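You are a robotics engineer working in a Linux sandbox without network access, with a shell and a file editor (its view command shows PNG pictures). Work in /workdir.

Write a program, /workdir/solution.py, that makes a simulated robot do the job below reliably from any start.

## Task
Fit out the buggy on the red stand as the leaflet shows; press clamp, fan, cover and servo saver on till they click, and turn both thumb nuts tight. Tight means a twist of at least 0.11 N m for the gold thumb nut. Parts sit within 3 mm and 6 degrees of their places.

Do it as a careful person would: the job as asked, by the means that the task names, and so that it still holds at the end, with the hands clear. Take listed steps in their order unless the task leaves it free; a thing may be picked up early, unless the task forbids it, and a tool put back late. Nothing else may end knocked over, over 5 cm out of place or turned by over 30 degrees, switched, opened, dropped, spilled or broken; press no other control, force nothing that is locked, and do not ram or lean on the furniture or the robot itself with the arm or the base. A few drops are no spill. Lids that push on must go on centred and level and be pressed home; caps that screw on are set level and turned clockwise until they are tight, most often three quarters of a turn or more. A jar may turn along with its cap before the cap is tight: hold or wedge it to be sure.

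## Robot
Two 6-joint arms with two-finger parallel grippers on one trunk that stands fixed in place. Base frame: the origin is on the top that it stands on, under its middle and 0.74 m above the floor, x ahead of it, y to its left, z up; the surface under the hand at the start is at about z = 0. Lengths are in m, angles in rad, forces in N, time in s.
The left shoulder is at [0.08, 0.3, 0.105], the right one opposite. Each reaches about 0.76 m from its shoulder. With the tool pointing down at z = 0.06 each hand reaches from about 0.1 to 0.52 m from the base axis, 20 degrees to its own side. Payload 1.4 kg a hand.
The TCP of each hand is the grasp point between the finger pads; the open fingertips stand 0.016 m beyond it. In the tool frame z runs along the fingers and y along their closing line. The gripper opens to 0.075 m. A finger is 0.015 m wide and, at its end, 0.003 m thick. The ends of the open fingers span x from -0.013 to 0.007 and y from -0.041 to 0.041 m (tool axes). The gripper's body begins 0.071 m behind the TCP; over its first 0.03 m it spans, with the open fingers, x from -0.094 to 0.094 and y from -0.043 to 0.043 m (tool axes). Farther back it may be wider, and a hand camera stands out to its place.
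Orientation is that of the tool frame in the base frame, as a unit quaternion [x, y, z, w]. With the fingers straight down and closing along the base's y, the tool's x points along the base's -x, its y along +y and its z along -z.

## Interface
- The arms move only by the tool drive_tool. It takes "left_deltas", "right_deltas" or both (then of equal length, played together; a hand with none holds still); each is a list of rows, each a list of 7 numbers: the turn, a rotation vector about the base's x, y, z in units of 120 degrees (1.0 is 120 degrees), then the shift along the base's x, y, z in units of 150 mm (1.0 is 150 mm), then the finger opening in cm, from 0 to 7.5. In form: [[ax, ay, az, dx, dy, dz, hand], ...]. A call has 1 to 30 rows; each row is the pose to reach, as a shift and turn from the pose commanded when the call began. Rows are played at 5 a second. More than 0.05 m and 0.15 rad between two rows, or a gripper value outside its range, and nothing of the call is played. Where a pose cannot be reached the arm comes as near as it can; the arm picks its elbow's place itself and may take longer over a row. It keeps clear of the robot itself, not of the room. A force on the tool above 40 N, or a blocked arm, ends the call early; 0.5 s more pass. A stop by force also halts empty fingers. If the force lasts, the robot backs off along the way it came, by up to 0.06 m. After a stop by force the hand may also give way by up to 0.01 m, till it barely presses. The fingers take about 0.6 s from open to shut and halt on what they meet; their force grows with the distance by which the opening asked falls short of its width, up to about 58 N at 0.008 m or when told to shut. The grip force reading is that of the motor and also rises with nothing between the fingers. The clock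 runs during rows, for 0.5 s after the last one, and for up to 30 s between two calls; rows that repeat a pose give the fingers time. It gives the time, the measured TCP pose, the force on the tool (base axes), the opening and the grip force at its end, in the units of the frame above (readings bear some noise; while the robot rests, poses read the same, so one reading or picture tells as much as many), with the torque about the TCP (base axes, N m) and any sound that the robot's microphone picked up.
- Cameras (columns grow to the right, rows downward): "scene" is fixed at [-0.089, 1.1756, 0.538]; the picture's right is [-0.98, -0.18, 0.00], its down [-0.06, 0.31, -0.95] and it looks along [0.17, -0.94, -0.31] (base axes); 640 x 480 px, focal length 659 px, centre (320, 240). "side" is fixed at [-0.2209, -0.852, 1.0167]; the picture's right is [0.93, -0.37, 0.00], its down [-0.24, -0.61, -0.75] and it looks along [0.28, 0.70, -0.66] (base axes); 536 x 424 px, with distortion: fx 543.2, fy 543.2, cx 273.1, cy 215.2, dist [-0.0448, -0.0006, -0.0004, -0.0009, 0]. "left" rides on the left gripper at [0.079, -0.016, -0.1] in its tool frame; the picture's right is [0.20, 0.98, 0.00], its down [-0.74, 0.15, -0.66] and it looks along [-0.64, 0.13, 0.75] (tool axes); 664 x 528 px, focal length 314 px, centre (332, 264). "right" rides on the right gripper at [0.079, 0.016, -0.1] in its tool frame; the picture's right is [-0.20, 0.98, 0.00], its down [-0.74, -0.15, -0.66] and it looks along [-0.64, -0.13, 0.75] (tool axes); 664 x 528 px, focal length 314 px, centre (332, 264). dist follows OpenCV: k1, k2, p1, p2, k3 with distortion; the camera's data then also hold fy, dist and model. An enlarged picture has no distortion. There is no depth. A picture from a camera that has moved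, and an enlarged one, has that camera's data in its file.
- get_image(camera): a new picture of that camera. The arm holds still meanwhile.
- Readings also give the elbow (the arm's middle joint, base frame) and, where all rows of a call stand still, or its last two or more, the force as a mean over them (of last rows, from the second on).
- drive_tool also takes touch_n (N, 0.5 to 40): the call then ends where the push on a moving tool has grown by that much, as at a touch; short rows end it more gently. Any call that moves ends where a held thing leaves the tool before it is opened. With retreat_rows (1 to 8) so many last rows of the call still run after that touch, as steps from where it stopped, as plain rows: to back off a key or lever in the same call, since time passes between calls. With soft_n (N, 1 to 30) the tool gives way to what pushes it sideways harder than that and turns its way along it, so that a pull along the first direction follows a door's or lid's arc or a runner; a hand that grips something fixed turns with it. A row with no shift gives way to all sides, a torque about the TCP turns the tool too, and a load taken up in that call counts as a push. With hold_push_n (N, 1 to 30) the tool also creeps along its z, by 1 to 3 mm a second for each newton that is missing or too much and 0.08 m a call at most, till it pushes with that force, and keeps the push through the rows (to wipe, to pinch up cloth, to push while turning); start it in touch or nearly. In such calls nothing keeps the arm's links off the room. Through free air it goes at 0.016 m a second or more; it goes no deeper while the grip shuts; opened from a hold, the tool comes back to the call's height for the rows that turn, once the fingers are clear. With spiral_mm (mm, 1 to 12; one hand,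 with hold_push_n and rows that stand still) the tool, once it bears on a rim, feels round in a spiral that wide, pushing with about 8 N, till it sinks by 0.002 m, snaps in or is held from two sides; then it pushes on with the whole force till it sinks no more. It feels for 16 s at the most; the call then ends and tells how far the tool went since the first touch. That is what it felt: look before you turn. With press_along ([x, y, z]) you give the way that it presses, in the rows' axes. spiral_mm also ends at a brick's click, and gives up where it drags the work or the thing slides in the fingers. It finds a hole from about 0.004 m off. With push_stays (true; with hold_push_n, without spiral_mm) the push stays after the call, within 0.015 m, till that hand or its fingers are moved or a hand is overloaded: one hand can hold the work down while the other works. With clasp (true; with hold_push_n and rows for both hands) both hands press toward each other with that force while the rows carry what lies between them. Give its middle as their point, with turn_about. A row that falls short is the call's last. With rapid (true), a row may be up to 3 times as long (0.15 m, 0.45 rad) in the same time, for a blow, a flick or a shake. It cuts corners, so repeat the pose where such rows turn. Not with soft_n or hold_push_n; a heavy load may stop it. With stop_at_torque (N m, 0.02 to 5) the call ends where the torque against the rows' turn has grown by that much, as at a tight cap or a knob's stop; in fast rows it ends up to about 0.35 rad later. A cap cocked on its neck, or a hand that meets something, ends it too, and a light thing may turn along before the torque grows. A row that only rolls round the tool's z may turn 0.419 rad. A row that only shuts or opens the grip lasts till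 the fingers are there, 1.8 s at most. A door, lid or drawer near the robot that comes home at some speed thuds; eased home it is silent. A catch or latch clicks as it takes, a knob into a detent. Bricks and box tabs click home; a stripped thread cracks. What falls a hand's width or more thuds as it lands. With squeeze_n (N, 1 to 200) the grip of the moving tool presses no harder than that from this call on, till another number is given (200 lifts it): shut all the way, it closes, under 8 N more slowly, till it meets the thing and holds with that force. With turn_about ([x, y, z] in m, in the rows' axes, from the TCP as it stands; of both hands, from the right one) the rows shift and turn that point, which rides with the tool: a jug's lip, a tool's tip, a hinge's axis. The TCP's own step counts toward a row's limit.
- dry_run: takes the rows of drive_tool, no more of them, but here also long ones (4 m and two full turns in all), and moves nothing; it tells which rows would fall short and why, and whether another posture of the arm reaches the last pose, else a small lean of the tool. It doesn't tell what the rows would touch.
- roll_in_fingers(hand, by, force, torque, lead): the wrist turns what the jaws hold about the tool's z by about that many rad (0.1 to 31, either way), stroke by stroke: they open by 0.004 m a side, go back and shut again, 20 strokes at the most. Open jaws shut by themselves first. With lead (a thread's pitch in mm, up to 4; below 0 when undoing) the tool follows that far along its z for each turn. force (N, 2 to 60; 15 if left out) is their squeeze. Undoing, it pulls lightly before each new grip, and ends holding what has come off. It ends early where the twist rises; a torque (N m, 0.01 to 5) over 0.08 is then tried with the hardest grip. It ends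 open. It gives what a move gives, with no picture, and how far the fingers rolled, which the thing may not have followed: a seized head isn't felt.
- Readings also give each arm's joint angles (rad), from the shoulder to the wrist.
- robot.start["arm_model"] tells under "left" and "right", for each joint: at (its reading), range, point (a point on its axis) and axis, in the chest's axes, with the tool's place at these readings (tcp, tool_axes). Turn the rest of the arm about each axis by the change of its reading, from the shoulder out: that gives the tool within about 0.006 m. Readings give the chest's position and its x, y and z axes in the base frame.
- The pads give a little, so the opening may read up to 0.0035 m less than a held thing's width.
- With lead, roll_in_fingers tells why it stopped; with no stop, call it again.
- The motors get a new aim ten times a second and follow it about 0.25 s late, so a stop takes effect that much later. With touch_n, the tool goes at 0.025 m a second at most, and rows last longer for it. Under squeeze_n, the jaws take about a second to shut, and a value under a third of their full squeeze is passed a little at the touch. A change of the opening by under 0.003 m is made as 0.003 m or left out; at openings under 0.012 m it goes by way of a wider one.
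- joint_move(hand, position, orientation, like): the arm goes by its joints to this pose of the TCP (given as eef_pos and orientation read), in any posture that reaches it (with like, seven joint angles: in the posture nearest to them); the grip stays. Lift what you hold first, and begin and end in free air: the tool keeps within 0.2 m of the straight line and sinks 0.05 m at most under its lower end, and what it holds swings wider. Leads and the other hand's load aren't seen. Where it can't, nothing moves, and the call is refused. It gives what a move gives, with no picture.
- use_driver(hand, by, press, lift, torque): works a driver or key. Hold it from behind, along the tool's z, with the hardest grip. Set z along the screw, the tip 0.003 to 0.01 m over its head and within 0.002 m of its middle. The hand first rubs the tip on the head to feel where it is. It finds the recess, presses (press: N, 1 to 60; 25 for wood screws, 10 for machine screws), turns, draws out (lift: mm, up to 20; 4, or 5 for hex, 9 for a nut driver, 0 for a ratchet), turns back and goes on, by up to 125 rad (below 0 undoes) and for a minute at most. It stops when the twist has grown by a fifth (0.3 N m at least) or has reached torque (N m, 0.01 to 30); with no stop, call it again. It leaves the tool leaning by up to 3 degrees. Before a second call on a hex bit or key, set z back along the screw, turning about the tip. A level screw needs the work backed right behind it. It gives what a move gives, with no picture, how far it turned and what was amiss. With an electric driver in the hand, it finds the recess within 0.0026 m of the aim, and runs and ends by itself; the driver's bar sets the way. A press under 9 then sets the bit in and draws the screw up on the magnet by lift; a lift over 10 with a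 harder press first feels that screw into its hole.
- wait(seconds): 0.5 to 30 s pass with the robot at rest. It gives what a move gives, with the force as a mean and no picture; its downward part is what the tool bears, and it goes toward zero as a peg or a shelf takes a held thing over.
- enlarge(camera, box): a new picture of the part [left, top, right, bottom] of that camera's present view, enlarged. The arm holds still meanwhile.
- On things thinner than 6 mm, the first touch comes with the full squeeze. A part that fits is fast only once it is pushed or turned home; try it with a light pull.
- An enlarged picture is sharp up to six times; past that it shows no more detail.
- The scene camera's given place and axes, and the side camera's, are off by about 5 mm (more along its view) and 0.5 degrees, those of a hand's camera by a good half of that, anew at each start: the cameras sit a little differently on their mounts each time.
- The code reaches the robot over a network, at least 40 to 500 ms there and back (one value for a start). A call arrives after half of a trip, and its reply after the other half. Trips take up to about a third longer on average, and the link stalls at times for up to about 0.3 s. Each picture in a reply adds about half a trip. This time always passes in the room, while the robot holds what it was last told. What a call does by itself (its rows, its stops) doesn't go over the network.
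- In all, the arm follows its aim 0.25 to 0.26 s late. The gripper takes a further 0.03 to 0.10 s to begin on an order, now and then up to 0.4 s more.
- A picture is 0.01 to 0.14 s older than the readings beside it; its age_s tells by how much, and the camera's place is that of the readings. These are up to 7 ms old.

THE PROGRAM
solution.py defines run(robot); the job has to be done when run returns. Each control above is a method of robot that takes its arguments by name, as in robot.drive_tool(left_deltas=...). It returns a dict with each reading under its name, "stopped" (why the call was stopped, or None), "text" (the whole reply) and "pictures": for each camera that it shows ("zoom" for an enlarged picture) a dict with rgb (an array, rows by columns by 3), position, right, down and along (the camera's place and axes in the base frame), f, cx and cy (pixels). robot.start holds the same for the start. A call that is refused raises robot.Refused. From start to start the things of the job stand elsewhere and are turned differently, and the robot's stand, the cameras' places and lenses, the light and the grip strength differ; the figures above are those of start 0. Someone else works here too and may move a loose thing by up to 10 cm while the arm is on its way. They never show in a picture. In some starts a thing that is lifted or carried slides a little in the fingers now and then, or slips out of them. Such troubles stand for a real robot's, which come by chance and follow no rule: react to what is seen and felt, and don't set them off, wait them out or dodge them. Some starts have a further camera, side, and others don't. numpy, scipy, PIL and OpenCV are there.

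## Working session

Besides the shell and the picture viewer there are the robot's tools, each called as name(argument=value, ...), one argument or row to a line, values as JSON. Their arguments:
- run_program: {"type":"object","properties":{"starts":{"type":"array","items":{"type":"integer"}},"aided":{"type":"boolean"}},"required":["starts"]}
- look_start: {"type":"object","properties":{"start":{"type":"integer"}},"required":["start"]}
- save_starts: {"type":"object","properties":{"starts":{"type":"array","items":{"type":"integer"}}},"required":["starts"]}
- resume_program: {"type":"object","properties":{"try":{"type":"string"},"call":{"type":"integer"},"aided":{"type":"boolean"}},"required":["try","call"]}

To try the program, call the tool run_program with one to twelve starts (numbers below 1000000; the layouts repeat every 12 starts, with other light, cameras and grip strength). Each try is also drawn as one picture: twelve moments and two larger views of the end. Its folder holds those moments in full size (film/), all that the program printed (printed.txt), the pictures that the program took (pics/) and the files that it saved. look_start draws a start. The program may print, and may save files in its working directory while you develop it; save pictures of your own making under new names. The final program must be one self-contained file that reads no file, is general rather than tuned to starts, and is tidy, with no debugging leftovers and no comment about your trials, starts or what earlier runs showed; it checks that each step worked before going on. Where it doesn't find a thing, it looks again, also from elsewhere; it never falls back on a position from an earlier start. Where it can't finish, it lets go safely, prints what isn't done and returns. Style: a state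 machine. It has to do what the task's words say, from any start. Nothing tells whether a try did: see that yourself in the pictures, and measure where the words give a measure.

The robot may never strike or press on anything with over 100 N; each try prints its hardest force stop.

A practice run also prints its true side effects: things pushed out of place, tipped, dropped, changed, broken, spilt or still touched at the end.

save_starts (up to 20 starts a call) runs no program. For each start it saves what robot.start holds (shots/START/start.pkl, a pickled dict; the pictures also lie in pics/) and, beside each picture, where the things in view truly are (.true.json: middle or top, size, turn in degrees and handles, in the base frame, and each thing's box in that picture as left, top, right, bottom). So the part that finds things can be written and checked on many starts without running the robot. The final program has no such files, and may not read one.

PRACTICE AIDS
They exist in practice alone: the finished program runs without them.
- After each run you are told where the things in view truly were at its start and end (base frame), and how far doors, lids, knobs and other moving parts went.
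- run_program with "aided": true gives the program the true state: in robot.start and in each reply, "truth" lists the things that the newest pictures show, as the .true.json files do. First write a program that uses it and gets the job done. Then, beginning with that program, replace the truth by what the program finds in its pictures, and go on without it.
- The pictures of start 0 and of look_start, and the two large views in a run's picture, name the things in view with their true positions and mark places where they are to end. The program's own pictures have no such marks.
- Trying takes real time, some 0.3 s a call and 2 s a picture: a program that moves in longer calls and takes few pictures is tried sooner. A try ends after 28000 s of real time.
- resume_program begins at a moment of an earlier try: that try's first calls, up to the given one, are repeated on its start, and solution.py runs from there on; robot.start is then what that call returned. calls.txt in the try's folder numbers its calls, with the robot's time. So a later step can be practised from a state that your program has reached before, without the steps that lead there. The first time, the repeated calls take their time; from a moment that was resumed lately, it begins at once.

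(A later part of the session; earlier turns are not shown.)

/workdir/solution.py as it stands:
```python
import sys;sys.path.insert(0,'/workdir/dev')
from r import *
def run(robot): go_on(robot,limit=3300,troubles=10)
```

run_program(
  starts=[111,112,113,114,115,116,117,118,119,120,121,122],
  aided=true,
)

```text
start 111: the program ran to its end; ended at 2652 s after 1202 calls; force stops 0; side effects: none; picture: runs/050_start111/film.png
truly, at the start (base frame, m): silver buggy motor middle [0.49, 0.076, 0.018], turned -179.0 degrees; orange speed controller middle [0.362, 0.163, 0.012], turned -133.0 degrees; purple receiver middle [0.412, 0.23, 0.008], turned -97.0 degrees; red banded servo middle [0.209, 0.221, 0.021], turned -179.0 degrees; long stick pack middle [0.348, -0.134, 0.012], turned 48.0 degrees; blue battery strap middle [0.199, -0.113, 0.007], turned 98.0 degrees; red finned motor clamp middle [0.606, -0.146, 0.013], turned 64.0 degrees; black cooling fan middle [0.482, 0.179, 0.006], turned -144.0 degrees; clear receiver cover middle [0.111, 0.157, 0.01], turned 55.0 degrees; white servo saver middle [0.146, 0.067, 0.006], turned 165.0 degrees; gold thumb nut middle [0.423, 0.015, 0.006], turned 0.0 degrees; gold thumb nut middle [0.463, -0.11, 0.006], turned -52.0 degrees; boxed shocks middle [0.342, -0.32, 0.011], turned -90.0 degrees; club address label middle [0.5, -0.358, 0.075], turned -90.0 degrees; front right buggy wheel middle [0.407, 0.175, 0.062], turned to -0.0 degrees (shut 0.0, open 360.0); boxed bearings middle [0.392, -0.398, 0.012], turned -90.0 degrees
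truly, at the end (base frame, m): silver buggy motor middle [0.353, -0.023, 0.063], turned 0.0 degrees; orange speed controller middle [0.352, 0.028, 0.055], turned -90.0 degrees; purple receiver middle [0.352, 0.076, 0.051], turned -90.0 degrees; red banded servo middle [0.352, 0.121, 0.064], turned -90.0 degrees; long stick pack middle [0.285, 0.046, 0.055], turned -90.0 degrees; blue battery strap middle [0.284, 0.046, 0.074], turned -90.0 degrees; red finned motor clamp middle [0.35, -0.023, 0.077], turned -90.0 degrees; black cooling fan middle [0.352, 0.028, 0.069], turned 180.0 degrees; clear receiver cover middle [0.352, 0.076, 0.053], turned 90.0 degrees; white servo saver middle [0.342, 0.129, 0.086], turned -91.0 degrees; gold thumb nut middle [0.284, -0.035, 0.076], turned -52.0 degrees; gold thumb nut middle [0.284, 0.125, 0.076], turned -172.0 degrees; brown spares carton left bottom flap middle [0.25, -0.535, 0.008], turned to 0.0 degrees (shut 90.0, open 0.0); brown spares carton front bottom flap middle [0.246, -0.565, 0.002], turned to 0.0 degrees (shut 90.0, open 0.0); boxed servo middle [0.242, -0.398, 0.013], turned -90.0 degrees; brown spares carton left wall middle [0.332, -0.535, 0.008], turned to 2.0 degrees (shut 90.0, open 0.0)
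truly, parts that move: front right buggy wheel turns from 0 (shut) to 360 (open) degrees: -0 at the start, -0 to -0 on the way, -0 at the end; front left buggy wheel turns from 0 (shut) to 360 (open) degrees: -0 at the start, -0 to 0.4 on the way, 0.4 at the end; rear right buggy wheel turns from 0 (shut) to 360 (open) degrees: -0 at the start, -0 to -0 on the way, 0 at the end; rear left buggy wheel turns from 0 (shut) to 360 (open) degrees: -0 at the start, -0 to -0 on the way, -0 at the end; brown spares carton left bottom flap turns from 90 (shut) to 0 (open) degrees: 0 at the start, 0 to 0 on the way, 0 at the end; brown spares carton front bottom flap turns from 90 (shut) to 0 (open) degrees: 0 at the start, 0 to 0 on the way, 0 at the end; brown spares carton left wall turns from 90 (shut) to 0 (open) degrees: 2 at the start, 2 to 2 on the way, 2 at the end
  359 s: setback, as the left arm stopped: stopped in row 3 (left hand): the held thing left the tool; the commanded pose is now the measured one
  400 s: setback, as the motor catches on something
  508 s: the motor is fitted
  635 s: the clamp is fitted
  857 s: setback, as the speed controller is not where it was
  874 s: setback, as the speed controller is not where it was
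  893 s: setback, as the speed controller is not where it was
  910 s: setback, as the speed controller is not where it was
 1049 s: the speed controller is fitted
 1108 s: the fan is fitted
 1154 s: the receiver is fitted
 1208 s: the cover is fitted
 1306 s: the servo is fitted
 1356 s: the servo saver is fitted
 1708 s: setback, as there is no way to take the pack
 1973 s: the pack is fitted
 2023 s: the strap is fitted
 2293 s: the thumb nut is fitted
 2646 s: the thumb nut is fitted
 2651 s: 12 of 12 parts are fitted

start 112: the program ran to its end; ended at 2067 s after 1061 calls; force stops 0; side effects: none; picture: runs/050_start112/film.png
truly, at the start (base frame, m): silver buggy motor middle [0.417, -0.024, 0.018], turned -165.0 degrees; orange speed controller middle [0.138, 0.213, 0.012], turned -74.0 degrees; purple receiver middle [0.193, 0.297, 0.008], turned 110.0 degrees; red banded servo middle [0.112, 0.112, 0.021], turned 19.0 degrees; long stick pack middle [0.219, -0.136, 0.012], turned -152.0 degrees; blue battery strap middle [0.308, -0.226, 0.007], turned 2.0 degrees; red finned motor clamp middle [0.377, -0.158, 0.013], turned -132.0 degrees; black cooling fan middle [0.424, 0.037, 0.006], turned 70.0 degrees; white servo saver middle [0.342, 0.301, 0.006], turned 34.0 degrees; gold thumb nut middle [0.194, 0.167, 0.006], turned -55.0 degrees; gold thumb nut middle [0.11, -0.102, 0.006], turned 74.0 degrees; club address label middle [0.45, -0.358, 0.075], turned -90.0 degrees; label feeder middle [0.476, -0.358, 0.038], turned -90.0 degrees; front right buggy wheel middle [0.357, 0.175, 0.062], turned to -0.0 degrees (shut 0.0, open 360.0); boxed shocks middle [0.292, -0.32, 0.011], turned -90.0 degrees; boxed bearings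 middle [0.342, -0.398, 0.012], turned -90.0 degrees
truly, at the end (base frame, m): silver buggy motor middle [0.304, -0.024, 0.063], turned 0.0 degrees; orange speed controller middle [0.302, 0.027, 0.055], turned 90.0 degrees; purple receiver middle [0.302, 0.075, 0.051], turned -90.0 degrees; red banded servo middle [0.302, 0.12, 0.064], turned -90.0 degrees; long stick pack middle [0.235, 0.044, 0.055], turned -90.0 degrees; blue battery strap middle [0.234, 0.044, 0.074], turned -90.0 degrees; red finned motor clamp middle [0.3, -0.024, 0.077], turned -90.0 degrees; black cooling fan middle [0.302, 0.027, 0.069], turned 0.0 degrees; clear receiver cover middle [0.302, 0.075, 0.053], turned -90.0 degrees; white servo saver middle [0.292, 0.128, 0.086], turned -91.0 degrees; gold thumb nut middle [0.234, 0.124, 0.076], turned -109.0 degrees; gold thumb nut middle [0.234, -0.036, 0.076], turned 25.0 degrees; brown spares carton left bottom flap middle [0.2, -0.535, 0.008], turned to 0.0 degrees (shut 90.0, open 0.0); brown spares carton left wall middle [0.282, -0.535, 0.008], turned to 2.0 degrees (shut 90.0, open 0.0); boxed servo middle [0.192, -0.398, 0.013], turned -90.0 degrees; boxed pinions middle [0.275, -0.398, 0.01], turned -90.0 degrees
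truly, parts that move: front right buggy wheel turns from 0 (shut) to 360 (open) degrees: -0 at the start, -0 to -0 on the way, 0 at the end; front left buggy wheel turns from 0 (shut) to 360 (open) degrees: -0 at the start, -0 to -0 on the way, 0 at the end; brown spares carton left bottom flap turns from 90 (shut) to 0 (open) degrees: 0 at the start, 0 to 0 on the way, 0 at the end; rear right buggy wheel turns from 0 (shut) to 360 (open) degrees: -0 at the start, -0 to -0 on the way, 0 at the end; rear left buggy wheel turns from 0 (shut) to 360 (open) degrees: -0 at the start, -0 to -0 on the way, 0 at the end; brown spares carton left wall turns from 90 (shut) to 0 (open) degrees: 2 at the start, 2 to 2 on the way, 2 at the end; brown spares carton front bottom flap turns from 90 (shut) to 0 (open) degrees: 0 at the start, 0 to 0 on the way, 0 at the end; brown spares carton left top flap turns from 90 (shut) to 0 (open) degrees: 0 at the start, 0 to 0 on the way, 0 at the end
  448 s: the motor is fitted
  558 s: the clamp is fitted
  738 s: the speed controller is fitted
  787 s: the fan is fitted
  830 s: the receiver is fitted
  914 s: the cover is fitted
  984 s: the servo is fitted
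 1025 s: the servo saver is fitted
 1322 s: the pack is fitted
 1501 s: the strap is fitted
 1780 s: the thumb nut is fitted
 2062 s: the thumb nut is fitted
 2067 s: 12 of 12 parts are fitted

start 113: the program ran to its end; ended at 1991 s after 992 calls; force stops 0; side effects: none; picture: runs/050_start113/film.png
truly, at the start (base frame, m): silver buggy motor middle [0.143, 0.093, 0.018], turned -133.0 degrees; orange speed controller middle [0.126, 0.421, 0.012], turned 117.0 degrees; purple receiver middle [0.438, 0.422, 0.008], turned 106.0 degrees; red banded servo middle [0.359, 0.453, 0.021], turned 141.0 degrees; long stick pack middle [0.368, 0.073, 0.012], turned -10.0 degrees; blue battery strap middle [0.327, -0.099, 0.007], turned 2.0 degrees; red finned motor clamp middle [0.405, -0.01, 0.013], turned 121.0 degrees; black cooling fan middle [0.138, 0.229, 0.006], turned 86.0 degrees; clear receiver cover middle [0.191, 0.328, 0.01], turned 161.0 degrees; white servo saver middle [0.375, 0.396, 0.006], turned 6.0 degrees; gold thumb nut middle [0.317, 0.323, 0.006], turned -103.0 degrees; gold thumb nut middle [0.419, 0.306, 0.006], turned 128.0 degrees; front right buggy wheel middle [0.407, 0.325, 0.062], turned to -0.2 degrees (shut 0.0, open 360.0); boxed bearings middle [0.392, -0.248, 0.012], turned -90.0 degrees; buggy chassis middle [0.32, 0.204, 0.076], turned -90.0 degrees; club address label middle [0.5, -0.208, 0.075], turned -90.0 degrees
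truly, at the end (base frame, m): silver buggy motor middle [0.354, 0.128, 0.063], turned 0.0 degrees; orange speed controller middle [0.351, 0.178, 0.055], turned -90.0 degrees; purple receiver middle [0.352, 0.226, 0.051], turned -90.0 degrees; red banded servo middle [0.351, 0.271, 0.064], turned -90.0 degrees; long stick pack middle [0.284, 0.195, 0.055], turned -90.0 degrees; blue battery strap middle [0.283, 0.196, 0.074], turned 90.0 degrees; red finned motor clamp middle [0.35, 0.127, 0.077], turned -90.0 degrees; black cooling fan middle [0.351, 0.178, 0.069], turned -180.0 degrees; clear receiver cover middle [0.352, 0.226, 0.053], turned 90.0 degrees; white servo saver middle [0.341, 0.279, 0.086], turned -90.0 degrees; gold thumb nut middle [0.283, 0.275, 0.076], turned 43.0 degrees; gold thumb nut middle [0.284, 0.115, 0.076], turned 118.0 degrees; front left buggy wheel middle [0.232, 0.325, 0.062], turned to 0.0 degrees (shut 0.0, open 360.0); brown spares carton back bottom flap middle [0.246, -0.555, 0.011], turned to 0.0 degrees (shut 90.0, open 0.0); brown spares carton back wall middle [0.332, -0.555, 0.011], turned to 178.0 degrees (shut 90.0, open 0.0); brown spares carton front bottom flap middle [0.246, -0.415, 0.002], turned to 0.0 degrees (shut 90.0, open 0.0)
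truly, parts that move: front right buggy wheel turns from 0 (shut) to 360 (open) degrees: -0.2 at the start, -0.2 to -0.2 on the way, -0.2 at the end; front left buggy wheel turns from 0 (shut) to 360 (open) degrees: 0 at the start, 0 to 0 on the way, 0 at the end; rear right buggy wheel turns from 0 (shut) to 360 (open) degrees: 0 at the start, 0 to 0 on the way, 0 at the end; rear left buggy wheel turns from 0 (shut) to 360 (open) degrees: 0 at the start, 0 to 0 on the way, 0 at the end; brown spares carton back bottom flap turns from 90 (shut) to 0 (open) degrees: 0 at the start, 0 to 0 on the way, 0 at the end; brown spares carton back wall turns from 90 (shut) to 0 (open) degrees: 178 at the start, 178 to 178 on the way, 178 at the end; brown spares carton front bottom flap turns from 90 (shut) to 0 (open) degrees: 0 at the start, 0 to 0 on the way, 0 at the end
  385 s: the motor is fitted
  504 s: the clamp is fitted
  528 s: setback, as the left arm stopped: stopped in row 4 (left hand): the held thing left the tool; the commanded pose is now the measured one
  590 s: setback, as the speed controller lies another way round
  679 s: the speed controller is fitted
  727 s: the fan is fitted
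  776 s: the receiver is fitted
  885 s: the cover is fitted
  976 s: the servo is fitted
 1023 s: the servo saver is fitted
 1163 s: the pack is fitted
 1450 s: the strap is fitted
 1719 s: the thumb nut is fitted
 1986 s: the thumb nut is fitted
 1991 s: 12 of 12 parts are fitted

start 114: the program ran to its end; ended at 2197 s after 1078 calls; force stops 0; side effects: none; picture: runs/050_start114/film.png
truly, at the start (base frame, m): silver buggy motor middle [0.585, -0.146, 0.018], turned -88.0 degrees; orange speed controller middle [0.414, 0.293, 0.012], turned 170.0 degrees; purple receiver middle [0.306, 0.354, 0.008], turned 123.0 degrees; red banded servo middle [0.277, 0.3, 0.021], turned 110.0 degrees; long stick pack middle [0.208, -0.085, 0.012], turned -11.0 degrees; blue battery strap middle [0.243, -0.189, 0.007], turned 21.0 degrees; red finned motor clamp middle [0.444, 0.004, 0.013], turned 58.0 degrees; black cooling fan middle [0.427, 0.097, 0.006], turned 42.0 degrees; clear receiver cover middle [0.188, 0.258, 0.01], turned -89.0 degrees; white servo saver middle [0.186, 0.16, 0.006], turned 58.0 degrees; gold thumb nut middle [0.272, 0.201, 0.006], turned 105.0 degrees; front right buggy wheel middle [0.407, 0.225, 0.062], turned to -0.0 degrees (shut 0.0, open 360.0); club address label middle [0.5, -0.308, 0.075], turned -90.0 degrees; boxed bearings middle [0.392, -0.348, 0.012], turned -90.0 degrees; boxed shocks middle [0.342, -0.27, 0.011], turned -90.0 degrees; boxed pinions middle [0.325, -0.348, 0.01], turned -90.0 degrees
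truly, at the end (base frame, m): silver buggy motor middle [0.353, 0.027, 0.063], turned 0.0 degrees; orange speed controller middle [0.352, 0.078, 0.055], turned 90.0 degrees; purple receiver middle [0.351, 0.127, 0.051], turned -90.0 degrees; red banded servo middle [0.351, 0.171, 0.064], turned -90.0 degrees; long stick pack middle [0.284, 0.095, 0.055], turned -90.0 degrees; blue battery strap middle [0.285, 0.096, 0.074], turned -90.0 degrees; red finned motor clamp middle [0.35, 0.027, 0.077], turned 90.0 degrees; black cooling fan middle [0.352, 0.078, 0.069], turned 0.0 degrees; clear receiver cover middle [0.352, 0.126, 0.053], turned 90.0 degrees; white servo saver middle [0.341, 0.179, 0.086], turned -90.0 degrees; gold thumb nut middle [0.284, 0.175, 0.076], turned -48.0 degrees; gold thumb nut middle [0.284, 0.015, 0.076], turned -80.0 degrees; brown spares carton left bottom flap middle [0.25, -0.485, 0.008], turned to 0.0 degrees (shut 90.0, open 0.0); brown spares carton front bottom flap middle [0.246, -0.515, 0.002], turned to 0.0 degrees (shut 90.0, open 0.0); brown spares carton left wall middle [0.332, -0.485, 0.008], turned to 2.0 degrees (shut 90.0, open 0.0); brown spares carton middle [0.332, -0.515, 0.002], turned -90.0 degrees
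truly, parts that move: front right buggy wheel turns from 0 (shut) to 360 (open) degrees: -0 at the start, -0 to -0 on the way, 0 at the end; front left buggy wheel turns from 0 (shut) to 360 (open) degrees: -0 at the start, -0 to 20.1 on the way, 20.1 at the end; rear right buggy wheel turns from 0 (shut) to 360 (open) degrees: -0 at the start, -0 to -0 on the way, 0 at the end; rear left buggy wheel turns from 0 (shut) to 360 (open) degrees: -0 at the start, -0 to -0 on the way, 0 at the end; brown spares carton left bottom flap turns from 90 (shut) to 0 (open) degrees: 0 at the start, 0 to 0 on the way, 0 at the end; brown spares carton left wall turns from 90 (shut) to 0 (open) degrees: 2 at the start, 2 to 2 on the way, 2 at the end; brown spares carton back bottom flap turns from 90 (shut) to 0 (open) degrees: 0 at the start, 0 to 0 on the way, 0 at the end; brown spares carton front bottom flap turns from 90 (shut) to 0 (open) degrees: 0 at the start, 0 to 0 on the way, 0 at the end
  436 s: the motor is fitted
  566 s: the clamp is fitted
  637 s: the speed controller is fitted
  688 s: the fan is fitted
  745 s: the receiver is fitted
  760 s: setback, as joint_move was refused: it found no way there; nothing moved
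  791 s: setback, as the strap is not where it was
  944 s: the cover is fitted
 1010 s: setback, as the servo does not sit well in the fingers
 1072 s: the servo is fitted
 1125 s: the servo saver is fitted
 1243 s: the pack is fitted
 1579 s: the strap is fitted
 1865 s: the thumb nut is fitted
 2191 s: the thumb nut is fitted
 2197 s: 12 of 12 parts are fitted

start 115: the program ran to its end; ended at 1935 s after 928 calls; force stops 0; side effects: none; picture: runs/050_start115/film.png
truly, at the start (base frame, m): silver buggy motor middle [0.359, 0.091, 0.018], turned 157.0 degrees; orange speed controller middle [0.081, 0.531, 0.012], turned 8.0 degrees; purple receiver middle [0.217, 0.322, 0.008], turned 81.0 degrees; red banded servo middle [0.454, 0.617, 0.021], turned -88.0 degrees; long stick pack middle [0.204, 0.087, 0.012], turned 1.0 degrees; blue battery strap middle [0.365, 0.015, 0.007], turned -6.0 degrees; red finned motor clamp middle [0.509, 0.189, 0.013], turned 132.0 degrees; black cooling fan middle [0.453, 0.311, 0.006], turned 99.0 degrees; clear receiver cover middle [0.554, 0.563, 0.01], turned 123.0 degrees; white servo saver middle [0.384, 0.179, 0.006], turned -169.0 degrees; gold thumb nut middle [0.287, 0.453, 0.006], turned -101.0 degrees; gold thumb nut middle [0.45, 0.227, 0.006], turned 0.0 degrees; buggy chassis middle [0.32, 0.304, 0.076], turned -90.0 degrees; brown spares carton left top flap middle [0.414, -0.285, 0.008], turned to 0.0 degrees (shut 90.0, open 0.0); brown spares carton front top flap middle [0.418, -0.315, 0.002], turned to 0.0 degrees (shut 90.0, open 0.0); brown spares carton left wall middle [0.332, -0.285, 0.008], turned to 2.0 degrees (shut 90.0, open 0.0)
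truly, at the end (base frame, m): silver buggy motor middle [0.353, 0.227, 0.063], turned -1.0 degrees; orange speed controller middle [0.352, 0.278, 0.055], turned -90.0 degrees; purple receiver middle [0.351, 0.327, 0.051], turned -90.0 degrees; red banded servo middle [0.352, 0.371, 0.064], turned -90.0 degrees; long stick pack middle [0.283, 0.295, 0.055], turned -90.0 degrees; blue battery strap middle [0.284, 0.296, 0.074], turned 90.0 degrees; red finned motor clamp middle [0.349, 0.227, 0.077], turned 89.0 degrees; black cooling fan middle [0.352, 0.278, 0.069], turned -179.0 degrees; clear receiver cover middle [0.352, 0.326, 0.053], turned -90.0 degrees; white servo saver middle [0.342, 0.379, 0.086], turned -91.0 degrees; gold thumb nut middle [0.284, 0.375, 0.076], turned -139.0 degrees; gold thumb nut middle [0.283, 0.215, 0.076], turned -20.0 degrees; front left buggy wheel middle [0.233, 0.426, 0.062], turned to -0.0 degrees (shut 0.0, open 360.0); brown spares carton back bottom flap middle [0.246, -0.455, 0.011], turned to 0.0 degrees (shut 90.0, open 0.0); front right buggy wheel middle [0.407, 0.425, 0.062], turned to -0.0 degrees (shut 0.0, open 360.0); brown spares carton back wall middle [0.332, -0.455, 0.011], turned to 178.0 degrees (shut 90.0, open 0.0)
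truly, parts that move: brown spares carton left top flap turns from 90 (shut) to 0 (open) degrees: 0 at the start, 0 to 0 on the way, 0 at the end; brown spares carton front top flap turns from 90 (shut) to 0 (open) degrees: 0 at the start, 0 to 0 on the way, 0 at the end; brown spares carton left wall turns from 90 (shut) to 0 (open) degrees: 2 at the start, 2 to 2 on the way, 2 at the end; rear right buggy wheel turns from 0 (shut) to 360 (open) degrees: -0 at the start, -0 to 0.2 on the way, 0.2 at the end; front right buggy wheel turns from 0 (shut) to 360 (open) degrees: -0 at the start, -0 to -0 on the way, -0 at the end; rear left buggy wheel turns from 0 (shut) to 360 (open) degrees: -0 at the start, -0 to -0 on the way, -0 at the end; front left buggy wheel turns from 0 (shut) to 360 (open) degrees: -0 at the start, -0 to -0 on the way, -0 at the end; brown spares carton back bottom flap turns from 90 (shut) to 0 (open) degrees: 0 at the start, 0 to 0 on the way, 0 at the end
  428 s: the motor is fitted
  509 s: setback, as the clamp catches on something
  602 s: the clamp is fitted
  657 s: the speed controller is fitted
  710 s: the fan is fitted
  919 s: the receiver is fitted
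 1011 s: the cover is fitted
 1069 s: the servo is fitted
 1207 s: the servo saver is fitted
 1272 s: the pack is fitted
 1331 s: the strap is fitted
 1601 s: the thumb nut is fitted
 1927 s: the thumb nut is fitted
 1934 s: 12 of 12 parts are fitted

start 116: the program ran to its end; ended at 1837 s after 875 calls; force stops 0; side effects: none; picture: runs/050_start116/film.png
truly, at the start (base frame, m): silver buggy motor middle [0.438, -0.06, 0.018], turned 67.0 degrees; orange speed controller middle [0.424, 0.298, 0.012], turned 41.0 degrees; purple receiver middle [0.434, 0.372, 0.008], turned -144.0 degrees; red banded servo middle [0.464, 0.083, 0.021], turned 83.0 degrees; long stick pack middle [0.34, -0.095, 0.012], turned -70.0 degrees; blue battery strap middle [0.187, -0.148, 0.007], turned -19.0 degrees; red finned motor clamp middle [0.529, -0.171, 0.013], turned -120.0 degrees; black cooling fan middle [0.119, 0.233, 0.006], turned -172.0 degrees; clear receiver cover middle [0.177, -0.053, 0.01], turned 113.0 degrees; white servo saver middle [0.434, 0.227, 0.006], turned -6.0 degrees; gold thumb nut middle [0.225, 0.103, 0.006], turned -11.0 degrees; gold thumb nut middle [0.327, -0.193, 0.006], turned -87.0 degrees; front right buggy wheel middle [0.407, 0.225, 0.062], turned to -0.0 degrees (shut 0.0, open 360.0); club address label middle [0.5, -0.308, 0.075], turned -90.0 degrees; boxed bearings middle [0.392, -0.348, 0.012], turned -90.0 degrees; boxed shocks middle [0.342, -0.27, 0.011], turned -90.0 degrees
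truly, at the end (base frame, m): silver buggy motor middle [0.353, 0.026, 0.063], turned 0.0 degrees; orange speed controller middle [0.351, 0.077, 0.055], turned -90.0 degrees; purple receiver middle [0.352, 0.125, 0.051], turned -90.0 degrees; red banded servo middle [0.352, 0.17, 0.064], turned -90.0 degrees; long stick pack middle [0.284, 0.095, 0.055], turned -90.0 degrees; blue battery strap middle [0.284, 0.096, 0.074], turned -91.0 degrees; red finned motor clamp middle [0.349, 0.026, 0.077], turned -90.0 degrees; black cooling fan middle [0.351, 0.077, 0.069], turned -180.0 degrees; clear receiver cover middle [0.352, 0.125, 0.053], turned -91.0 degrees; white servo saver middle [0.342, 0.178, 0.086], turned -90.0 degrees; gold thumb nut middle [0.284, 0.175, 0.076], turned -133.0 degrees; gold thumb nut middle [0.283, 0.015, 0.076], turned -96.0 degrees; brown spares carton left bottom flap middle [0.25, -0.485, 0.008], turned to 0.0 degrees (shut 90.0, open 0.0); brown spares carton front bottom flap middle [0.246, -0.515, 0.002], turned to 0.0 degrees (shut 90.0, open 0.0); brown spares carton left wall middle [0.332, -0.485, 0.008], turned to 2.0 degrees (shut 90.0, open 0.0); boxed servo middle [0.242, -0.348, 0.013], turned -90.0 degrees
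truly, parts that move: front right buggy wheel turns from 0 (shut) to 360 (open) degrees: -0 at the start, -0 to -0 on the way, 0 at the end; front left buggy wheel turns from 0 (shut) to 360 (open) degrees: -0 at the start, -0 to -0 on the way, 0 at the end; rear right buggy wheel turns from 0 (shut) to 360 (open) degrees: -0 at the start, -3.5 to 0.8 on the way, 0.8 at the end; rear left buggy wheel turns from 0 (shut) to 360 (open) degrees: -0 at the start, -0 to -0 on the way, 0 at the end; brown spares carton left bottom flap turns from 90 (shut) to 0 (open) degrees: 0 at the start, 0 to 0 on the way, 0 at the end; brown spares carton front bottom flap turns from 90 (shut) to 0 (open) degrees: 0 at the start, 0 to 0 on the way, 0 at the end; brown spares carton left wall turns from 90 (shut) to 0 (open) degrees: 2 at the start, 2 to 2 on the way, 2 at the end; brown spares carton back wall turns from 90 (shut) to 0 (open) degrees: 178 at the start, 178 to 178 on the way, 178 at the end
  552 s: the motor is fitted
  653 s: the clamp is fitted
  704 s: the speed controller is fitted
  844 s: the fan is fitted
  898 s: the receiver is fitted
  955 s: the cover is fitted
 1039 s: the servo is fitted
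 1107 s: the servo saver is fitted
 1207 s: the pack is fitted
 1256 s: the strap is fitted
 1536 s: the thumb nut is fitted
 1831 s: the thumb nut is fitted
 1837 s: 12 of 12 parts are fitted

start 117: the program ran to its end; ended at 1817 s after 931 calls; force stops 0; side effects: none; picture: runs/050_start117/film.png
truly, at the start (base frame, m): silver buggy motor middle [0.415, -0.186, 0.018], turned 94.0 degrees; orange speed controller middle [0.355, 0.242, 0.012], turned 103.0 degrees; purple receiver middle [0.254, 0.342, 0.008], turned -19.0 degrees; red banded servo middle [0.074, 0.143, 0.021], turned -156.0 degrees; long stick pack middle [0.132, -0.009, 0.012], turned 101.0 degrees; blue battery strap middle [0.151, -0.179, 0.007], turned -14.0 degrees; red finned motor clamp middle [0.396, -0.059, 0.013], turned 95.0 degrees; black cooling fan middle [0.432, 0.25, 0.006], turned 71.0 degrees; clear receiver cover middle [0.211, 0.205, 0.01], turned -8.0 degrees; white servo saver middle [0.139, 0.202, 0.006], turned -157.0 degrees; gold thumb nut middle [0.285, -0.163, 0.006], turned -4.0 degrees; gold thumb nut middle [0.015, 0.088, 0.006], turned -146.0 degrees; club address label middle [0.45, -0.358, 0.075], turned -90.0 degrees; label feeder middle [0.476, -0.358, 0.038], turned -90.0 degrees; front right buggy wheel middle [0.357, 0.175, 0.062], turned to -0.0 degrees (shut 0.0, open 360.0); boxed shocks middle [0.292, -0.32, 0.011], turned -90.0 degrees
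truly, at the end (base frame, m): silver buggy motor middle [0.303, -0.022, 0.063], turned 0.0 degrees; orange speed controller middle [0.301, 0.028, 0.055], turned -90.0 degrees; purple receiver middle [0.302, 0.076, 0.051], turned -90.0 degrees; red banded servo middle [0.301, 0.121, 0.064], turned -90.0 degrees; long stick pack middle [0.233, 0.046, 0.055], turned -90.0 degrees; blue battery strap middle [0.233, 0.046, 0.074], turned 90.0 degrees; red finned motor clamp middle [0.3, -0.023, 0.077], turned 90.0 degrees; black cooling fan middle [0.301, 0.028, 0.069], turned -1.0 degrees; clear receiver cover middle [0.302, 0.076, 0.053], turned -90.0 degrees; white servo saver middle [0.291, 0.129, 0.086], turned -90.0 degrees; gold thumb nut middle [0.234, 0.125, 0.076], turned 71.0 degrees; gold thumb nut middle [0.234, -0.035, 0.076], turned -119.0 degrees; brown spares carton left wall middle [0.282, -0.535, 0.008], turned to 2.0 degrees (shut 90.0, open 0.0); boxed servo middle [0.192, -0.398, 0.013], turned -90.0 degrees; boxed pinions middle [0.275, -0.398, 0.01], turned -90.0 degrees; brown spares carton left top flap middle [0.364, -0.535, 0.008], turned to 0.0 degrees (shut 90.0, open 0.0)
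truly, parts that move: front right buggy wheel turns from 0 (shut) to 360 (open) degrees: -0 at the start, -0 to -0 on the way, -0 at the end; front left buggy wheel turns from 0 (shut) to 360 (open) degrees: -0 at the start, -0 to -0 on the way, -0 at the end; rear right buggy wheel turns from 0 (shut) to 360 (open) degrees: -0 at the start, -0 to -0 on the way, -0 at the end; rear left buggy wheel turns from 0 (shut) to 360 (open) degrees: -0 at the start, -0 to -0 on the way, -0 at the end; brown spares carton left wall turns from 90 (shut) to 0 (open) degrees: 2 at the start, 2 to 2 on the way, 2 at the end; brown spares carton left top flap turns from 90 (shut) to 0 (open) degrees: 0 at the start, 0 to 0 on the way, 0 at the end; brown spares carton left bottom flap turns from 90 (shut) to 0 (open) degrees: 0 at the start, 0 to 0 on the way, 0 at the end; brown spares carton front bottom flap turns from 90 (shut) to 0 (open) degrees: 0 at the start, 0 to 0 on the way, 0 at the end
  311 s: setback, as the motor is not where it was
  426 s: the motor is fitted
  544 s: the clamp is fitted
  602 s: the speed controller is fitted
  654 s: the fan is fitted
  698 s: the receiver is fitted
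  777 s: the cover is fitted
  822 s: the servo is fitted
  944 s: setback, as the left arm stopped: a pose was out of reach
 1031 s: the servo saver is fitted
 1059 s: setback, as the right arm stopped: stopped in row 2 (right hand): the held thing left the tool; the commanded pose is now the measured one
 1153 s: the pack is fitted
 1197 s: the strap is fitted
 1472 s: the thumb nut is fitted
 1812 s: the thumb nut is fitted
 1816 s: 12 of 12 parts are fitted

start 118: the program ran to its end; ended at 1751 s after 901 calls; force stops 0; side effects: none; picture: runs/050_start118/film.png
truly, at the start (base frame, m): silver buggy motor middle [0.412, -0.019, 0.018], turned 138.0 degrees; orange speed controller middle [0.307, 0.222, 0.012], turned 135.0 degrees; purple receiver middle [0.121, 0.122, 0.008], turned 110.0 degrees; red banded servo middle [0.146, 0.234, 0.021], turned -151.0 degrees; long stick pack middle [0.186, -0.159, 0.012], turned -15.0 degrees; blue battery strap middle [0.191, -0.226, 0.007], turned 1.0 degrees; red finned motor clamp middle [0.39, -0.151, 0.013], turned 117.0 degrees; black cooling fan middle [0.352, 0.289, 0.006], turned 177.0 degrees; clear receiver cover middle [0.116, -0.006, 0.01], turned -91.0 degrees; white servo saver middle [0.178, 0.024, 0.006], turned -27.0 degrees; gold thumb nut middle [0.298, 0.284, 0.006], turned 53.0 degrees; gold thumb nut middle [0.364, -0.3, 0.006], turned 135.0 degrees; club address label middle [0.45, -0.358, 0.075], turned -90.0 degrees; label feeder middle [0.476, -0.358, 0.038], turned -90.0 degrees; front right buggy wheel middle [0.357, 0.175, 0.062], turned to -0.0 degrees (shut 0.0, open 360.0); boxed shocks middle [0.292, -0.32, 0.011], turned -90.0 degrees
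truly, at the end (base frame, m): silver buggy motor middle [0.304, -0.024, 0.063], turned 0.0 degrees; orange speed controller middle [0.302, 0.028, 0.055], turned -90.0 degrees; purple receiver middle [0.302, 0.076, 0.051], turned -91.0 degrees; red banded servo middle [0.302, 0.121, 0.064], turned -90.0 degrees; long stick pack middle [0.234, 0.046, 0.055], turned -90.0 degrees; blue battery strap middle [0.235, 0.045, 0.074], turned -90.0 degrees; red finned motor clamp middle [0.3, -0.023, 0.077], turned 90.0 degrees; black cooling fan middle [0.302, 0.028, 0.069], turned 89.0 degrees; clear receiver cover middle [0.302, 0.076, 0.053], turned -90.0 degrees; white servo saver middle [0.292, 0.13, 0.086], turned -90.0 degrees; gold thumb nut middle [0.234, -0.035, 0.076], turned 114.0 degrees; gold thumb nut middle [0.235, 0.125, 0.076], turned -169.0 degrees; brown spares carton left bottom flap middle [0.2, -0.535, 0.008], turned to 0.0 degrees (shut 90.0, open 0.0); brown spares carton left wall middle [0.282, -0.535, 0.008], turned to 2.0 degrees (shut 90.0, open 0.0); brown spares carton front bottom flap middle [0.196, -0.565, 0.002], turned to 0.0 degrees (shut 90.0, open 0.0); boxed servo middle [0.192, -0.398, 0.013], turned -90.0 degrees
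truly, parts that move: front right buggy wheel turns from 0 (shut) to 360 (open) degrees: -0 at the start, -0 to -0 on the way, -0 at the end; front left buggy wheel turns from 0 (shut) to 360 (open) degrees: -0 at the start, -63.2 to -0 on the way, -63.2 at the end; rear right buggy wheel turns from 0 (shut) to 360 (open) degrees: -0 at the start, -0 to -0 on the way, -0 at the end; rear left buggy wheel turns from 0 (shut) to 360 (open) degrees: -0 at the start, -0 to -0 on the way, -0 at the end; brown spares carton left bottom flap turns from 90 (shut) to 0 (open) degrees: 0 at the start, 0 to 0 on the way, 0 at the end; brown spares carton left wall turns from 90 (shut) to 0 (open) degrees: 2 at the start, 2 to 2 on the way, 2 at the end; brown spares carton front bottom flap turns from 90 (shut) to 0 (open) degrees: 0 at the start, 0 to 0 on the way, 0 at the end
  358 s: the motor is fitted
  478 s: the clamp is fitted
  577 s: the speed controller is fitted
  622 s: the fan is fitted
  666 s: the receiver is fitted
  720 s: the cover is fitted
  904 s: the servo is fitted
  992 s: the servo saver is fitted
 1085 s: the pack is fitted
 1133 s: the strap is fitted
 1406 s: the thumb nut is fitted
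 1746 s: the thumb nut is fitted
 1751 s: 12 of 12 parts are fitted

start 119: the program ran to its end; ended at 1833 s after 952 calls; force stops 0; side effects: none; picture: runs/050_start119/film.png
truly, at the start (base frame, m): silver buggy motor middle [0.269, -0.157, 0.018], turned -8.0 degrees; orange speed controller middle [0.31, -0.077, 0.012], turned 32.0 degrees; purple receiver middle [0.428, 0.025, 0.008], turned 163.0 degrees; red banded servo middle [0.185, 0.246, 0.021], turned -100.0 degrees; long stick pack middle [0.117, -0.137, 0.012], turned -33.0 degrees; blue battery strap middle [0.368, -0.269, 0.007], turned 89.0 degrees; red finned motor clamp middle [0.448, -0.23, 0.013], turned 95.0 degrees; black cooling fan middle [0.272, 0.206, 0.006], turned -175.0 degrees; clear receiver cover middle [0.162, 0.324, 0.01], turned -164.0 degrees; white servo saver middle [0.37, -0.011, 0.006], turned 55.0 degrees; gold thumb nut middle [0.378, 0.317, 0.006], turned -20.0 degrees; gold thumb nut middle [0.384, -0.087, 0.006], turned 109.0 degrees; club address label middle [0.45, -0.358, 0.075], turned -90.0 degrees; label feeder middle [0.476, -0.358, 0.038], turned -90.0 degrees; front right buggy wheel middle [0.357, 0.175, 0.062], turned to -0.0 degrees (shut 0.0, open 360.0); boxed shocks middle [0.292, -0.32, 0.011], turned -90.0 degrees
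truly, at the end (base frame, m): silver buggy motor middle [0.303, -0.023, 0.063], turned -1.0 degrees; orange speed controller middle [0.301, 0.028, 0.055], turned -90.0 degrees; purple receiver middle [0.302, 0.076, 0.051], turned -90.0 degrees; red banded servo middle [0.302, 0.121, 0.064], turned -90.0 degrees; long stick pack middle [0.235, 0.045, 0.055], turned -90.0 degrees; blue battery strap middle [0.234, 0.045, 0.074], turned -90.0 degrees; red finned motor clamp middle [0.3, -0.023, 0.077], turned 90.0 degrees; black cooling fan middle [0.301, 0.028, 0.069], turned -90.0 degrees; clear receiver cover middle [0.302, 0.076, 0.053], turned -90.0 degrees; white servo saver middle [0.292, 0.129, 0.086], turned -90.0 degrees; gold thumb nut middle [0.234, -0.035, 0.076], turned 56.0 degrees; gold thumb nut middle [0.234, 0.125, 0.076], turned 50.0 degrees; brown spares carton left bottom flap middle [0.2, -0.535, 0.008], turned to 0.0 degrees (shut 90.0, open 0.0); brown spares carton left wall middle [0.282, -0.535, 0.008], turned to 2.0 degrees (shut 90.0, open 0.0); brown spares carton front bottom flap middle [0.196, -0.565, 0.002], turned to 0.0 degrees (shut 90.0, open 0.0); boxed servo middle [0.192, -0.398, 0.013], turned -90.0 degrees
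truly, parts that move: front right buggy wheel turns from 0 (shut) to 360 (open) degrees: -0 at the start, -0 to -0 on the way, -0 at the end; front left buggy wheel turns from 0 (shut) to 360 (open) degrees: -0 at the start, -0 to -0 on the way, -0 at the end; rear right buggy wheel turns from 0 (shut) to 360 (open) degrees: -0 at the start, -0 to -0 on the way, 0 at the end; rear left buggy wheel turns from 0 (shut) to 360 (open) degrees: -0 at the start, -0 to -0 on the way, -0 at the end; brown spares carton left bottom flap turns from 90 (shut) to 0 (open) degrees: 0 at the start, 0 to 0 on the way, 0 at the end; brown spares carton left wall turns from 90 (shut) to 0 (open) degrees: 2 at the start, 2 to 2 on the way, 2 at the end; brown spares carton front bottom flap turns from 90 (shut) to 0 (open) degrees: 0 at the start, 0 to 0 on the way, 0 at the end
  368 s: the motor is fitted
  491 s: the clamp is fitted
  730 s: the speed controller is fitted
  818 s: the fan is fitted
  863 s: the receiver is fitted
  936 s: the cover is fitted
 1019 s: the servo is fitted
 1060 s: the servo saver is fitted
 1113 s: the pack is fitted
 1220 s: the strap is fitted
 1478 s: the thumb nut is fitted
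 1828 s: the thumb nut is fitted
 1832 s: 12 of 12 parts are fitted

start 120: the program ran to its end; ended at 1947 s after 953 calls; force stops 0; side effects: none; picture: runs/050_start120/film.png
truly, at the start (base frame, m): silver buggy motor middle [0.443, -0.128, 0.018], turned 143.0 degrees; orange speed controller middle [0.433, 0.221, 0.012], turned -56.0 degrees; purple receiver middle [0.275, 0.191, 0.008], turned -146.0 degrees; red banded servo middle [0.018, 0.131, 0.021], turned -117.0 degrees; long stick pack middle [0.136, -0.084, 0.012], turned 150.0 degrees; blue battery strap middle [0.185, -0.185, 0.007], turned -3.0 degrees; red finned motor clamp middle [0.384, -0.251, 0.013], turned -30.0 degrees; black cooling fan middle [0.326, 0.214, 0.006], turned 95.0 degrees; clear receiver cover middle [0.184, 0.25, 0.01], turned 82.0 degrees; white servo saver middle [0.357, 0.263, 0.006], turned -55.0 degrees; gold thumb nut middle [0.3, 0.297, 0.006], turned 148.0 degrees; club address label middle [0.45, -0.358, 0.075], turned -90.0 degrees; label feeder middle [0.476, -0.358, 0.038], turned -90.0 degrees; front right buggy wheel middle [0.357, 0.175, 0.062], turned to -0.0 degrees (shut 0.0, open 360.0); boxed shocks middle [0.292, -0.32, 0.011], turned -90.0 degrees; boxed bearings middle [0.342, -0.398, 0.012], turned -90.0 degrees
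truly, at the end (base frame, m): silver buggy motor middle [0.304, -0.023, 0.063], turned 0.0 degrees; orange speed controller middle [0.302, 0.028, 0.055], turned -90.0 degrees; purple receiver middle [0.301, 0.076, 0.051], turned -90.0 degrees; red banded servo middle [0.302, 0.121, 0.064], turned -89.0 degrees; long stick pack middle [0.235, 0.045, 0.055], turned -90.0 degrees; blue battery strap middle [0.234, 0.046, 0.074], turned -90.0 degrees; red finned motor clamp middle [0.3, -0.023, 0.077], turned 89.0 degrees; black cooling fan middle [0.302, 0.028, 0.069], turned 1.0 degrees; clear receiver cover middle [0.302, 0.076, 0.053], turned -90.0 degrees; white servo saver middle [0.292, 0.129, 0.086], turned -90.0 degrees; gold thumb nut middle [0.234, -0.035, 0.076], turned 25.0 degrees; gold thumb nut middle [0.234, 0.125, 0.076], turned 8.0 degrees; brown spares carton left bottom flap middle [0.2, -0.535, 0.008], turned to 0.0 degrees (shut 90.0, open 0.0); brown spares carton left wall middle [0.282, -0.535, 0.008], turned to 2.0 degrees (shut 90.0, open 0.0); brown spares carton front bottom flap middle [0.196, -0.565, 0.002], turned to 0.0 degrees (shut 90.0, open 0.0); boxed servo middle [0.192, -0.398, 0.013], turned -90.0 degrees
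truly, parts that move: front right buggy wheel turns from 0 (shut) to 360 (open) degrees: -0 at the start, -0 to -0 on the way, -0 at the end; front left buggy wheel turns from 0 (shut) to 360 (open) degrees: -0 at the start, -0 to -0 on the way, -0 at the end; brown spares carton left bottom flap turns from 90 (shut) to 0 (open) degrees: 0 at the start, 0 to 0 on the way, 0 at the end; rear right buggy wheel turns from 0 (shut) to 360 (open) degrees: -0 at the start, -0 to -0 on the way, -0 at the end; rear left buggy wheel turns from 0 (shut) to 360 (open) degrees: -0 at the start, -0.7 to -0 on the way, -0.7 at the end; brown spares carton left wall turns from 90 (shut) to 0 (open) degrees: 2 at the start, 2 to 2 on the way, 2 at the end; brown spares carton front bottom flap turns from 90 (shut) to 0 (open) degrees: 0 at the start, 0 to 0 on the way, 0 at the end
  394 s: the motor is fitted
  474 s: the clamp is fitted
  522 s: the speed controller is fitted
  585 s: the fan is fitted
  858 s: the receiver is fitted
  912 s: the cover is fitted
  961 s: the servo is fitted
 1054 s: the servo saver is fitted
 1165 s: the pack is fitted
 1371 s: the strap is fitted
 1647 s: the thumb nut is fitted
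 1942 s: the thumb nut is fitted
 1947 s: 12 of 12 parts are fitted

start 121: the program ran to its end; ended at 1580 s after 788 calls; force stops 0; side effects: none; picture: runs/050_start121/film.png
truly, at the start (base frame, m): silver buggy motor middle [0.455, 0.148, 0.018], turned -167.0 degrees; orange speed controller middle [0.244, 0.513, 0.012], turned -131.0 degrees; purple receiver middle [0.397, 0.503, 0.008], turned -142.0 degrees; red banded servo middle [0.103, 0.458, 0.021], turned 74.0 degrees; long stick pack middle [0.174, 0.192, 0.012], turned 21.0 degrees; blue battery strap middle [0.19, -0.003, 0.007], turned 2.0 degrees; red finned motor clamp middle [0.338, 0.099, 0.013], turned 31.0 degrees; black cooling fan middle [0.428, 0.413, 0.006], turned -154.0 degrees; clear receiver cover middle [0.351, 0.564, 0.01], turned -74.0 degrees; white servo saver middle [0.207, 0.367, 0.006], turned 165.0 degrees; gold thumb nut middle [0.128, 0.082, 0.006], turned -42.0 degrees; gold thumb nut middle [0.178, 0.471, 0.006], turned 115.0 degrees; brown spares carton left top flap middle [0.414, -0.285, 0.008], turned to 0.0 degrees (shut 90.0, open 0.0); brown spares carton front top flap middle [0.418, -0.315, 0.002], turned to 0.0 degrees (shut 90.0, open 0.0); brown spares carton left wall middle [0.332, -0.285, 0.008], turned to 2.0 degrees (shut 90.0, open 0.0); boxed bearings middle [0.392, -0.148, 0.012], turned -90.0 degrees
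truly, at the end (base frame, m): silver buggy motor middle [0.353, 0.227, 0.063], turned -1.0 degrees; orange speed controller middle [0.352, 0.278, 0.055], turned -90.0 degrees; purple receiver middle [0.351, 0.326, 0.051], turned -90.0 degrees; red banded servo middle [0.351, 0.371, 0.064], turned -90.0 degrees; long stick pack middle [0.283, 0.295, 0.055], turned -90.0 degrees; blue battery strap middle [0.284, 0.296, 0.074], turned -90.0 degrees; red finned motor clamp middle [0.349, 0.227, 0.077], turned 90.0 degrees; black cooling fan middle [0.352, 0.278, 0.069], turned 0.0 degrees; clear receiver cover middle [0.352, 0.326, 0.053], turned -90.0 degrees; white servo saver middle [0.342, 0.379, 0.086], turned -91.0 degrees; gold thumb nut middle [0.284, 0.375, 0.076], turned -164.0 degrees; gold thumb nut middle [0.283, 0.215, 0.076], turned 92.0 degrees; front left buggy wheel middle [0.233, 0.425, 0.062], turned to -0.0 degrees (shut 0.0, open 360.0); brown spares carton back bottom flap middle [0.246, -0.455, 0.011], turned to 0.0 degrees (shut 90.0, open 0.0); brown spares carton back wall middle [0.332, -0.455, 0.011], turned to 178.0 degrees (shut 90.0, open 0.0); front right buggy wheel middle [0.407, 0.425, 0.062], turned to -0.0 degrees (shut 0.0, open 360.0)
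truly, parts that move: brown spares carton left top flap turns from 90 (shut) to 0 (open) degrees: 0 at the start, 0 to 0 on the way, 0 at the end; brown spares carton front top flap turns from 90 (shut) to 0 (open) degrees: 0 at the start, 0 to 0 on the way, 0 at the end; brown spares carton left wall turns from 90 (shut) to 0 (open) degrees: 2 at the start, 2 to 2 on the way, 2 at the end; front left buggy wheel turns from 0 (shut) to 360 (open) degrees: -0 at the start, -0 to -0 on the way, -0 at the end; front right buggy wheel turns from 0 (shut) to 360 (open) degrees: -0 at the start, -0 to -0 on the way, -0 at the end; brown spares carton back bottom flap turns from 90 (shut) to 0 (open) degrees: 0 at the start, 0 to 0 on the way, 0 at the end; rear left buggy wheel turns from 0 (shut) to 360 (open) degrees: -0 at the start, -0 to -0 on the way, -0 at the end; rear right buggy wheel turns from 0 (shut) to 360 (open) degrees: -0 at the start, -0 to -0 on the way, -0 at the end
  386 s: the motor is fitted
  484 s: the clamp is fitted
  543 s: the speed controller is fitted
  673 s: the fan is fitted
  760 s: the receiver is fitted
  812 s: the cover is fitted
  862 s: the servo is fitted
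  942 s: the servo saver is fitted
 1003 s: the pack is fitted
 1051 s: the strap is fitted
 1306 s: the thumb nut is fitted
 1575 s: the thumb nut is fitted
 1580 s: 12 of 12 parts are fitted

start 122: the program ran to its end; ended at 1906 s after 957 calls; force stops 0; side effects: none; picture: runs/050_start122/film.png
truly, at the start (base frame, m): silver buggy motor middle [0.51, -0.198, 0.018], turned 6.0 degrees; orange speed controller middle [0.37, 0.212, 0.012], turned -88.0 degrees; purple receiver middle [0.411, 0.029, 0.008], turned -6.0 degrees; red banded servo middle [0.305, 0.271, 0.021], turned 104.0 degrees; long stick pack middle [0.249, -0.122, 0.012], turned 34.0 degrees; blue battery strap middle [0.235, -0.237, 0.007], turned -17.0 degrees; red finned motor clamp middle [0.372, -0.17, 0.013], turned 90.0 degrees; black cooling fan middle [0.296, 0.189, 0.006], turned 7.0 degrees; clear receiver cover middle [0.362, 0.132, 0.01], turned -166.0 degrees; white servo saver middle [0.12, -0.069, 0.006], turned -152.0 degrees; gold thumb nut middle [0.061, -0.07, 0.006], turned -77.0 degrees; gold thumb nut middle [0.044, 0.109, 0.006], turned 3.0 degrees; club address label middle [0.45, -0.358, 0.075], turned -90.0 degrees; label feeder middle [0.476, -0.358, 0.038], turned -90.0 degrees; front right buggy wheel middle [0.357, 0.175, 0.062], turned to -0.0 degrees (shut 0.0, open 360.0); boxed shocks middle [0.292, -0.32, 0.011], turned -90.0 degrees
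truly, at the end (base frame, m): silver buggy motor middle [0.304, -0.024, 0.063], turned -1.0 degrees; orange speed controller middle [0.302, 0.028, 0.055], turned 90.0 degrees; purple receiver middle [0.303, 0.076, 0.051], turned -90.0 degrees; red banded servo middle [0.302, 0.121, 0.064], turned -90.0 degrees; long stick pack middle [0.235, 0.045, 0.055], turned -90.0 degrees; blue battery strap middle [0.234, 0.045, 0.074], turned -90.0 degrees; red finned motor clamp middle [0.3, -0.023, 0.077], turned 89.0 degrees; black cooling fan middle [0.302, 0.028, 0.069], turned 90.0 degrees; clear receiver cover middle [0.302, 0.076, 0.053], turned 90.0 degrees; white servo saver middle [0.292, 0.129, 0.086], turned -90.0 degrees; gold thumb nut middle [0.234, 0.125, 0.076], turned 98.0 degrees; gold thumb nut middle [0.234, -0.035, 0.076], turned 140.0 degrees; brown spares carton left bottom flap middle [0.2, -0.535, 0.008], turned to 0.0 degrees (shut 90.0, open 0.0); brown spares carton left wall middle [0.282, -0.535, 0.008], turned to 2.0 degrees (shut 90.0, open 0.0); brown spares carton front bottom flap middle [0.196, -0.565, 0.002], turned to 0.0 degrees (shut 90.0, open 0.0); boxed servo middle [0.192, -0.398, 0.013], turned -90.0 degrees
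truly, parts that move: front right buggy wheel turns from 0 (shut) to 360 (open) degrees: -0 at the start, -0 to -0 on the way, 0 at the end; front left buggy wheel turns from 0 (shut) to 360 (open) degrees: -0 at the start, -0 to -0 on the way, 0 at the end; rear right buggy wheel turns from 0 (shut) to 360 (open) degrees: -0 at the start, -0 to -0 on the way, -0 at the end; rear left buggy wheel turns from 0 (shut) to 360 (open) degrees: -0 at the start, -0 to -0 on the way, 0 at the end; brown spares carton left bottom flap turns from 90 (shut) to 0 (open) degrees: 0 at the start, 0 to 0 on the way, 0 at the end; brown spares carton left wall turns from 90 (shut) to 0 (open) degrees: 2 at the start, 2 to 2 on the way, 2 at the end; brown spares carton front bottom flap turns from 90 (shut) to 0 (open) degrees: 0 at the start, 0 to 0 on the way, 0 at the end
  358 s: the motor is fitted
  477 s: the clamp is fitted
  561 s: the speed controller is fitted
  790 s: the fan is fitted
  831 s: the receiver is fitted
  955 s: the cover is fitted
  997 s: the servo is fitted
 1045 s: the servo saver is fitted
 1294 s: the pack is fitted
 1341 s: the strap is fitted
 1611 s: the thumb nut is fitted
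 1901 s: the thumb nut is fitted
 1906 s: 12 of 12 parts are fitted
```

```bash
cd /workdir; python dev/build.py solution.py; cp solution.py bak/solution_050.py; grep -E "TROUBLE|REACH" runs/050_start*/out.txt | cut -c15-190
```

```text
unused global FAN
unused global COVER
unused global _
undefined set()
3230 lines; longer than 130: []
111/out.txt:127 610s TROUBLE the left arm stopped: stopped in row 3 (left hand): the held thing left the tool; the commanded pose is now the measured one
111/out.txt:152 652s TROUBLE the motor catches on something
111/out.txt:382 1039s TROUBLE the speed controller is not where it was
111/out.txt:389 1054s TROUBLE the speed controller is not where it was
111/out.txt:396 1069s TROUBLE the speed controller is not where it was
111/out.txt:403 1091s TROUBLE the speed controller is not where it was
111/out.txt:815 1743s TROUBLE there is no way to take the pack
113/out.txt:247 763s TROUBLE the left arm stopped: stopped in row 4 (left hand): the held thing left the tool; the commanded pose is now the measured one
113/out.txt:275 836s TROUBLE the speed controller lies another way round
114/out.txt:377 931s    REACH : row 5 (row 5: the arm would meet the robot's body; short by 0.015 m and 0.0 rad)
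114/out.txt:377 931s TROUBLE joint_move was refused: it found no way there; nothing moved
114/out.txt:388 966s TROUBLE the strap is not where it was
114/out.txt:515 1124s TROUBLE the servo does not sit well in the fingers
115/out.txt:211 688s TROUBLE the clamp catches on something
117/out.txt:118 562s TROUBLE the motor is not where it was
117/out.txt:522 1144s    REACH : row 12 (row 12: the arm would meet the robot's body; short by 0.008 m and 0.035 rad)
117/out.txt:523 1144s TROUBLE the left arm stopped: a pose was out of reach
117/out.txt:597 1230s TROUBLE the right arm stopped: stopped in row 2 (right hand): the held thing left the tool; the commanded pose is now the measured one
```

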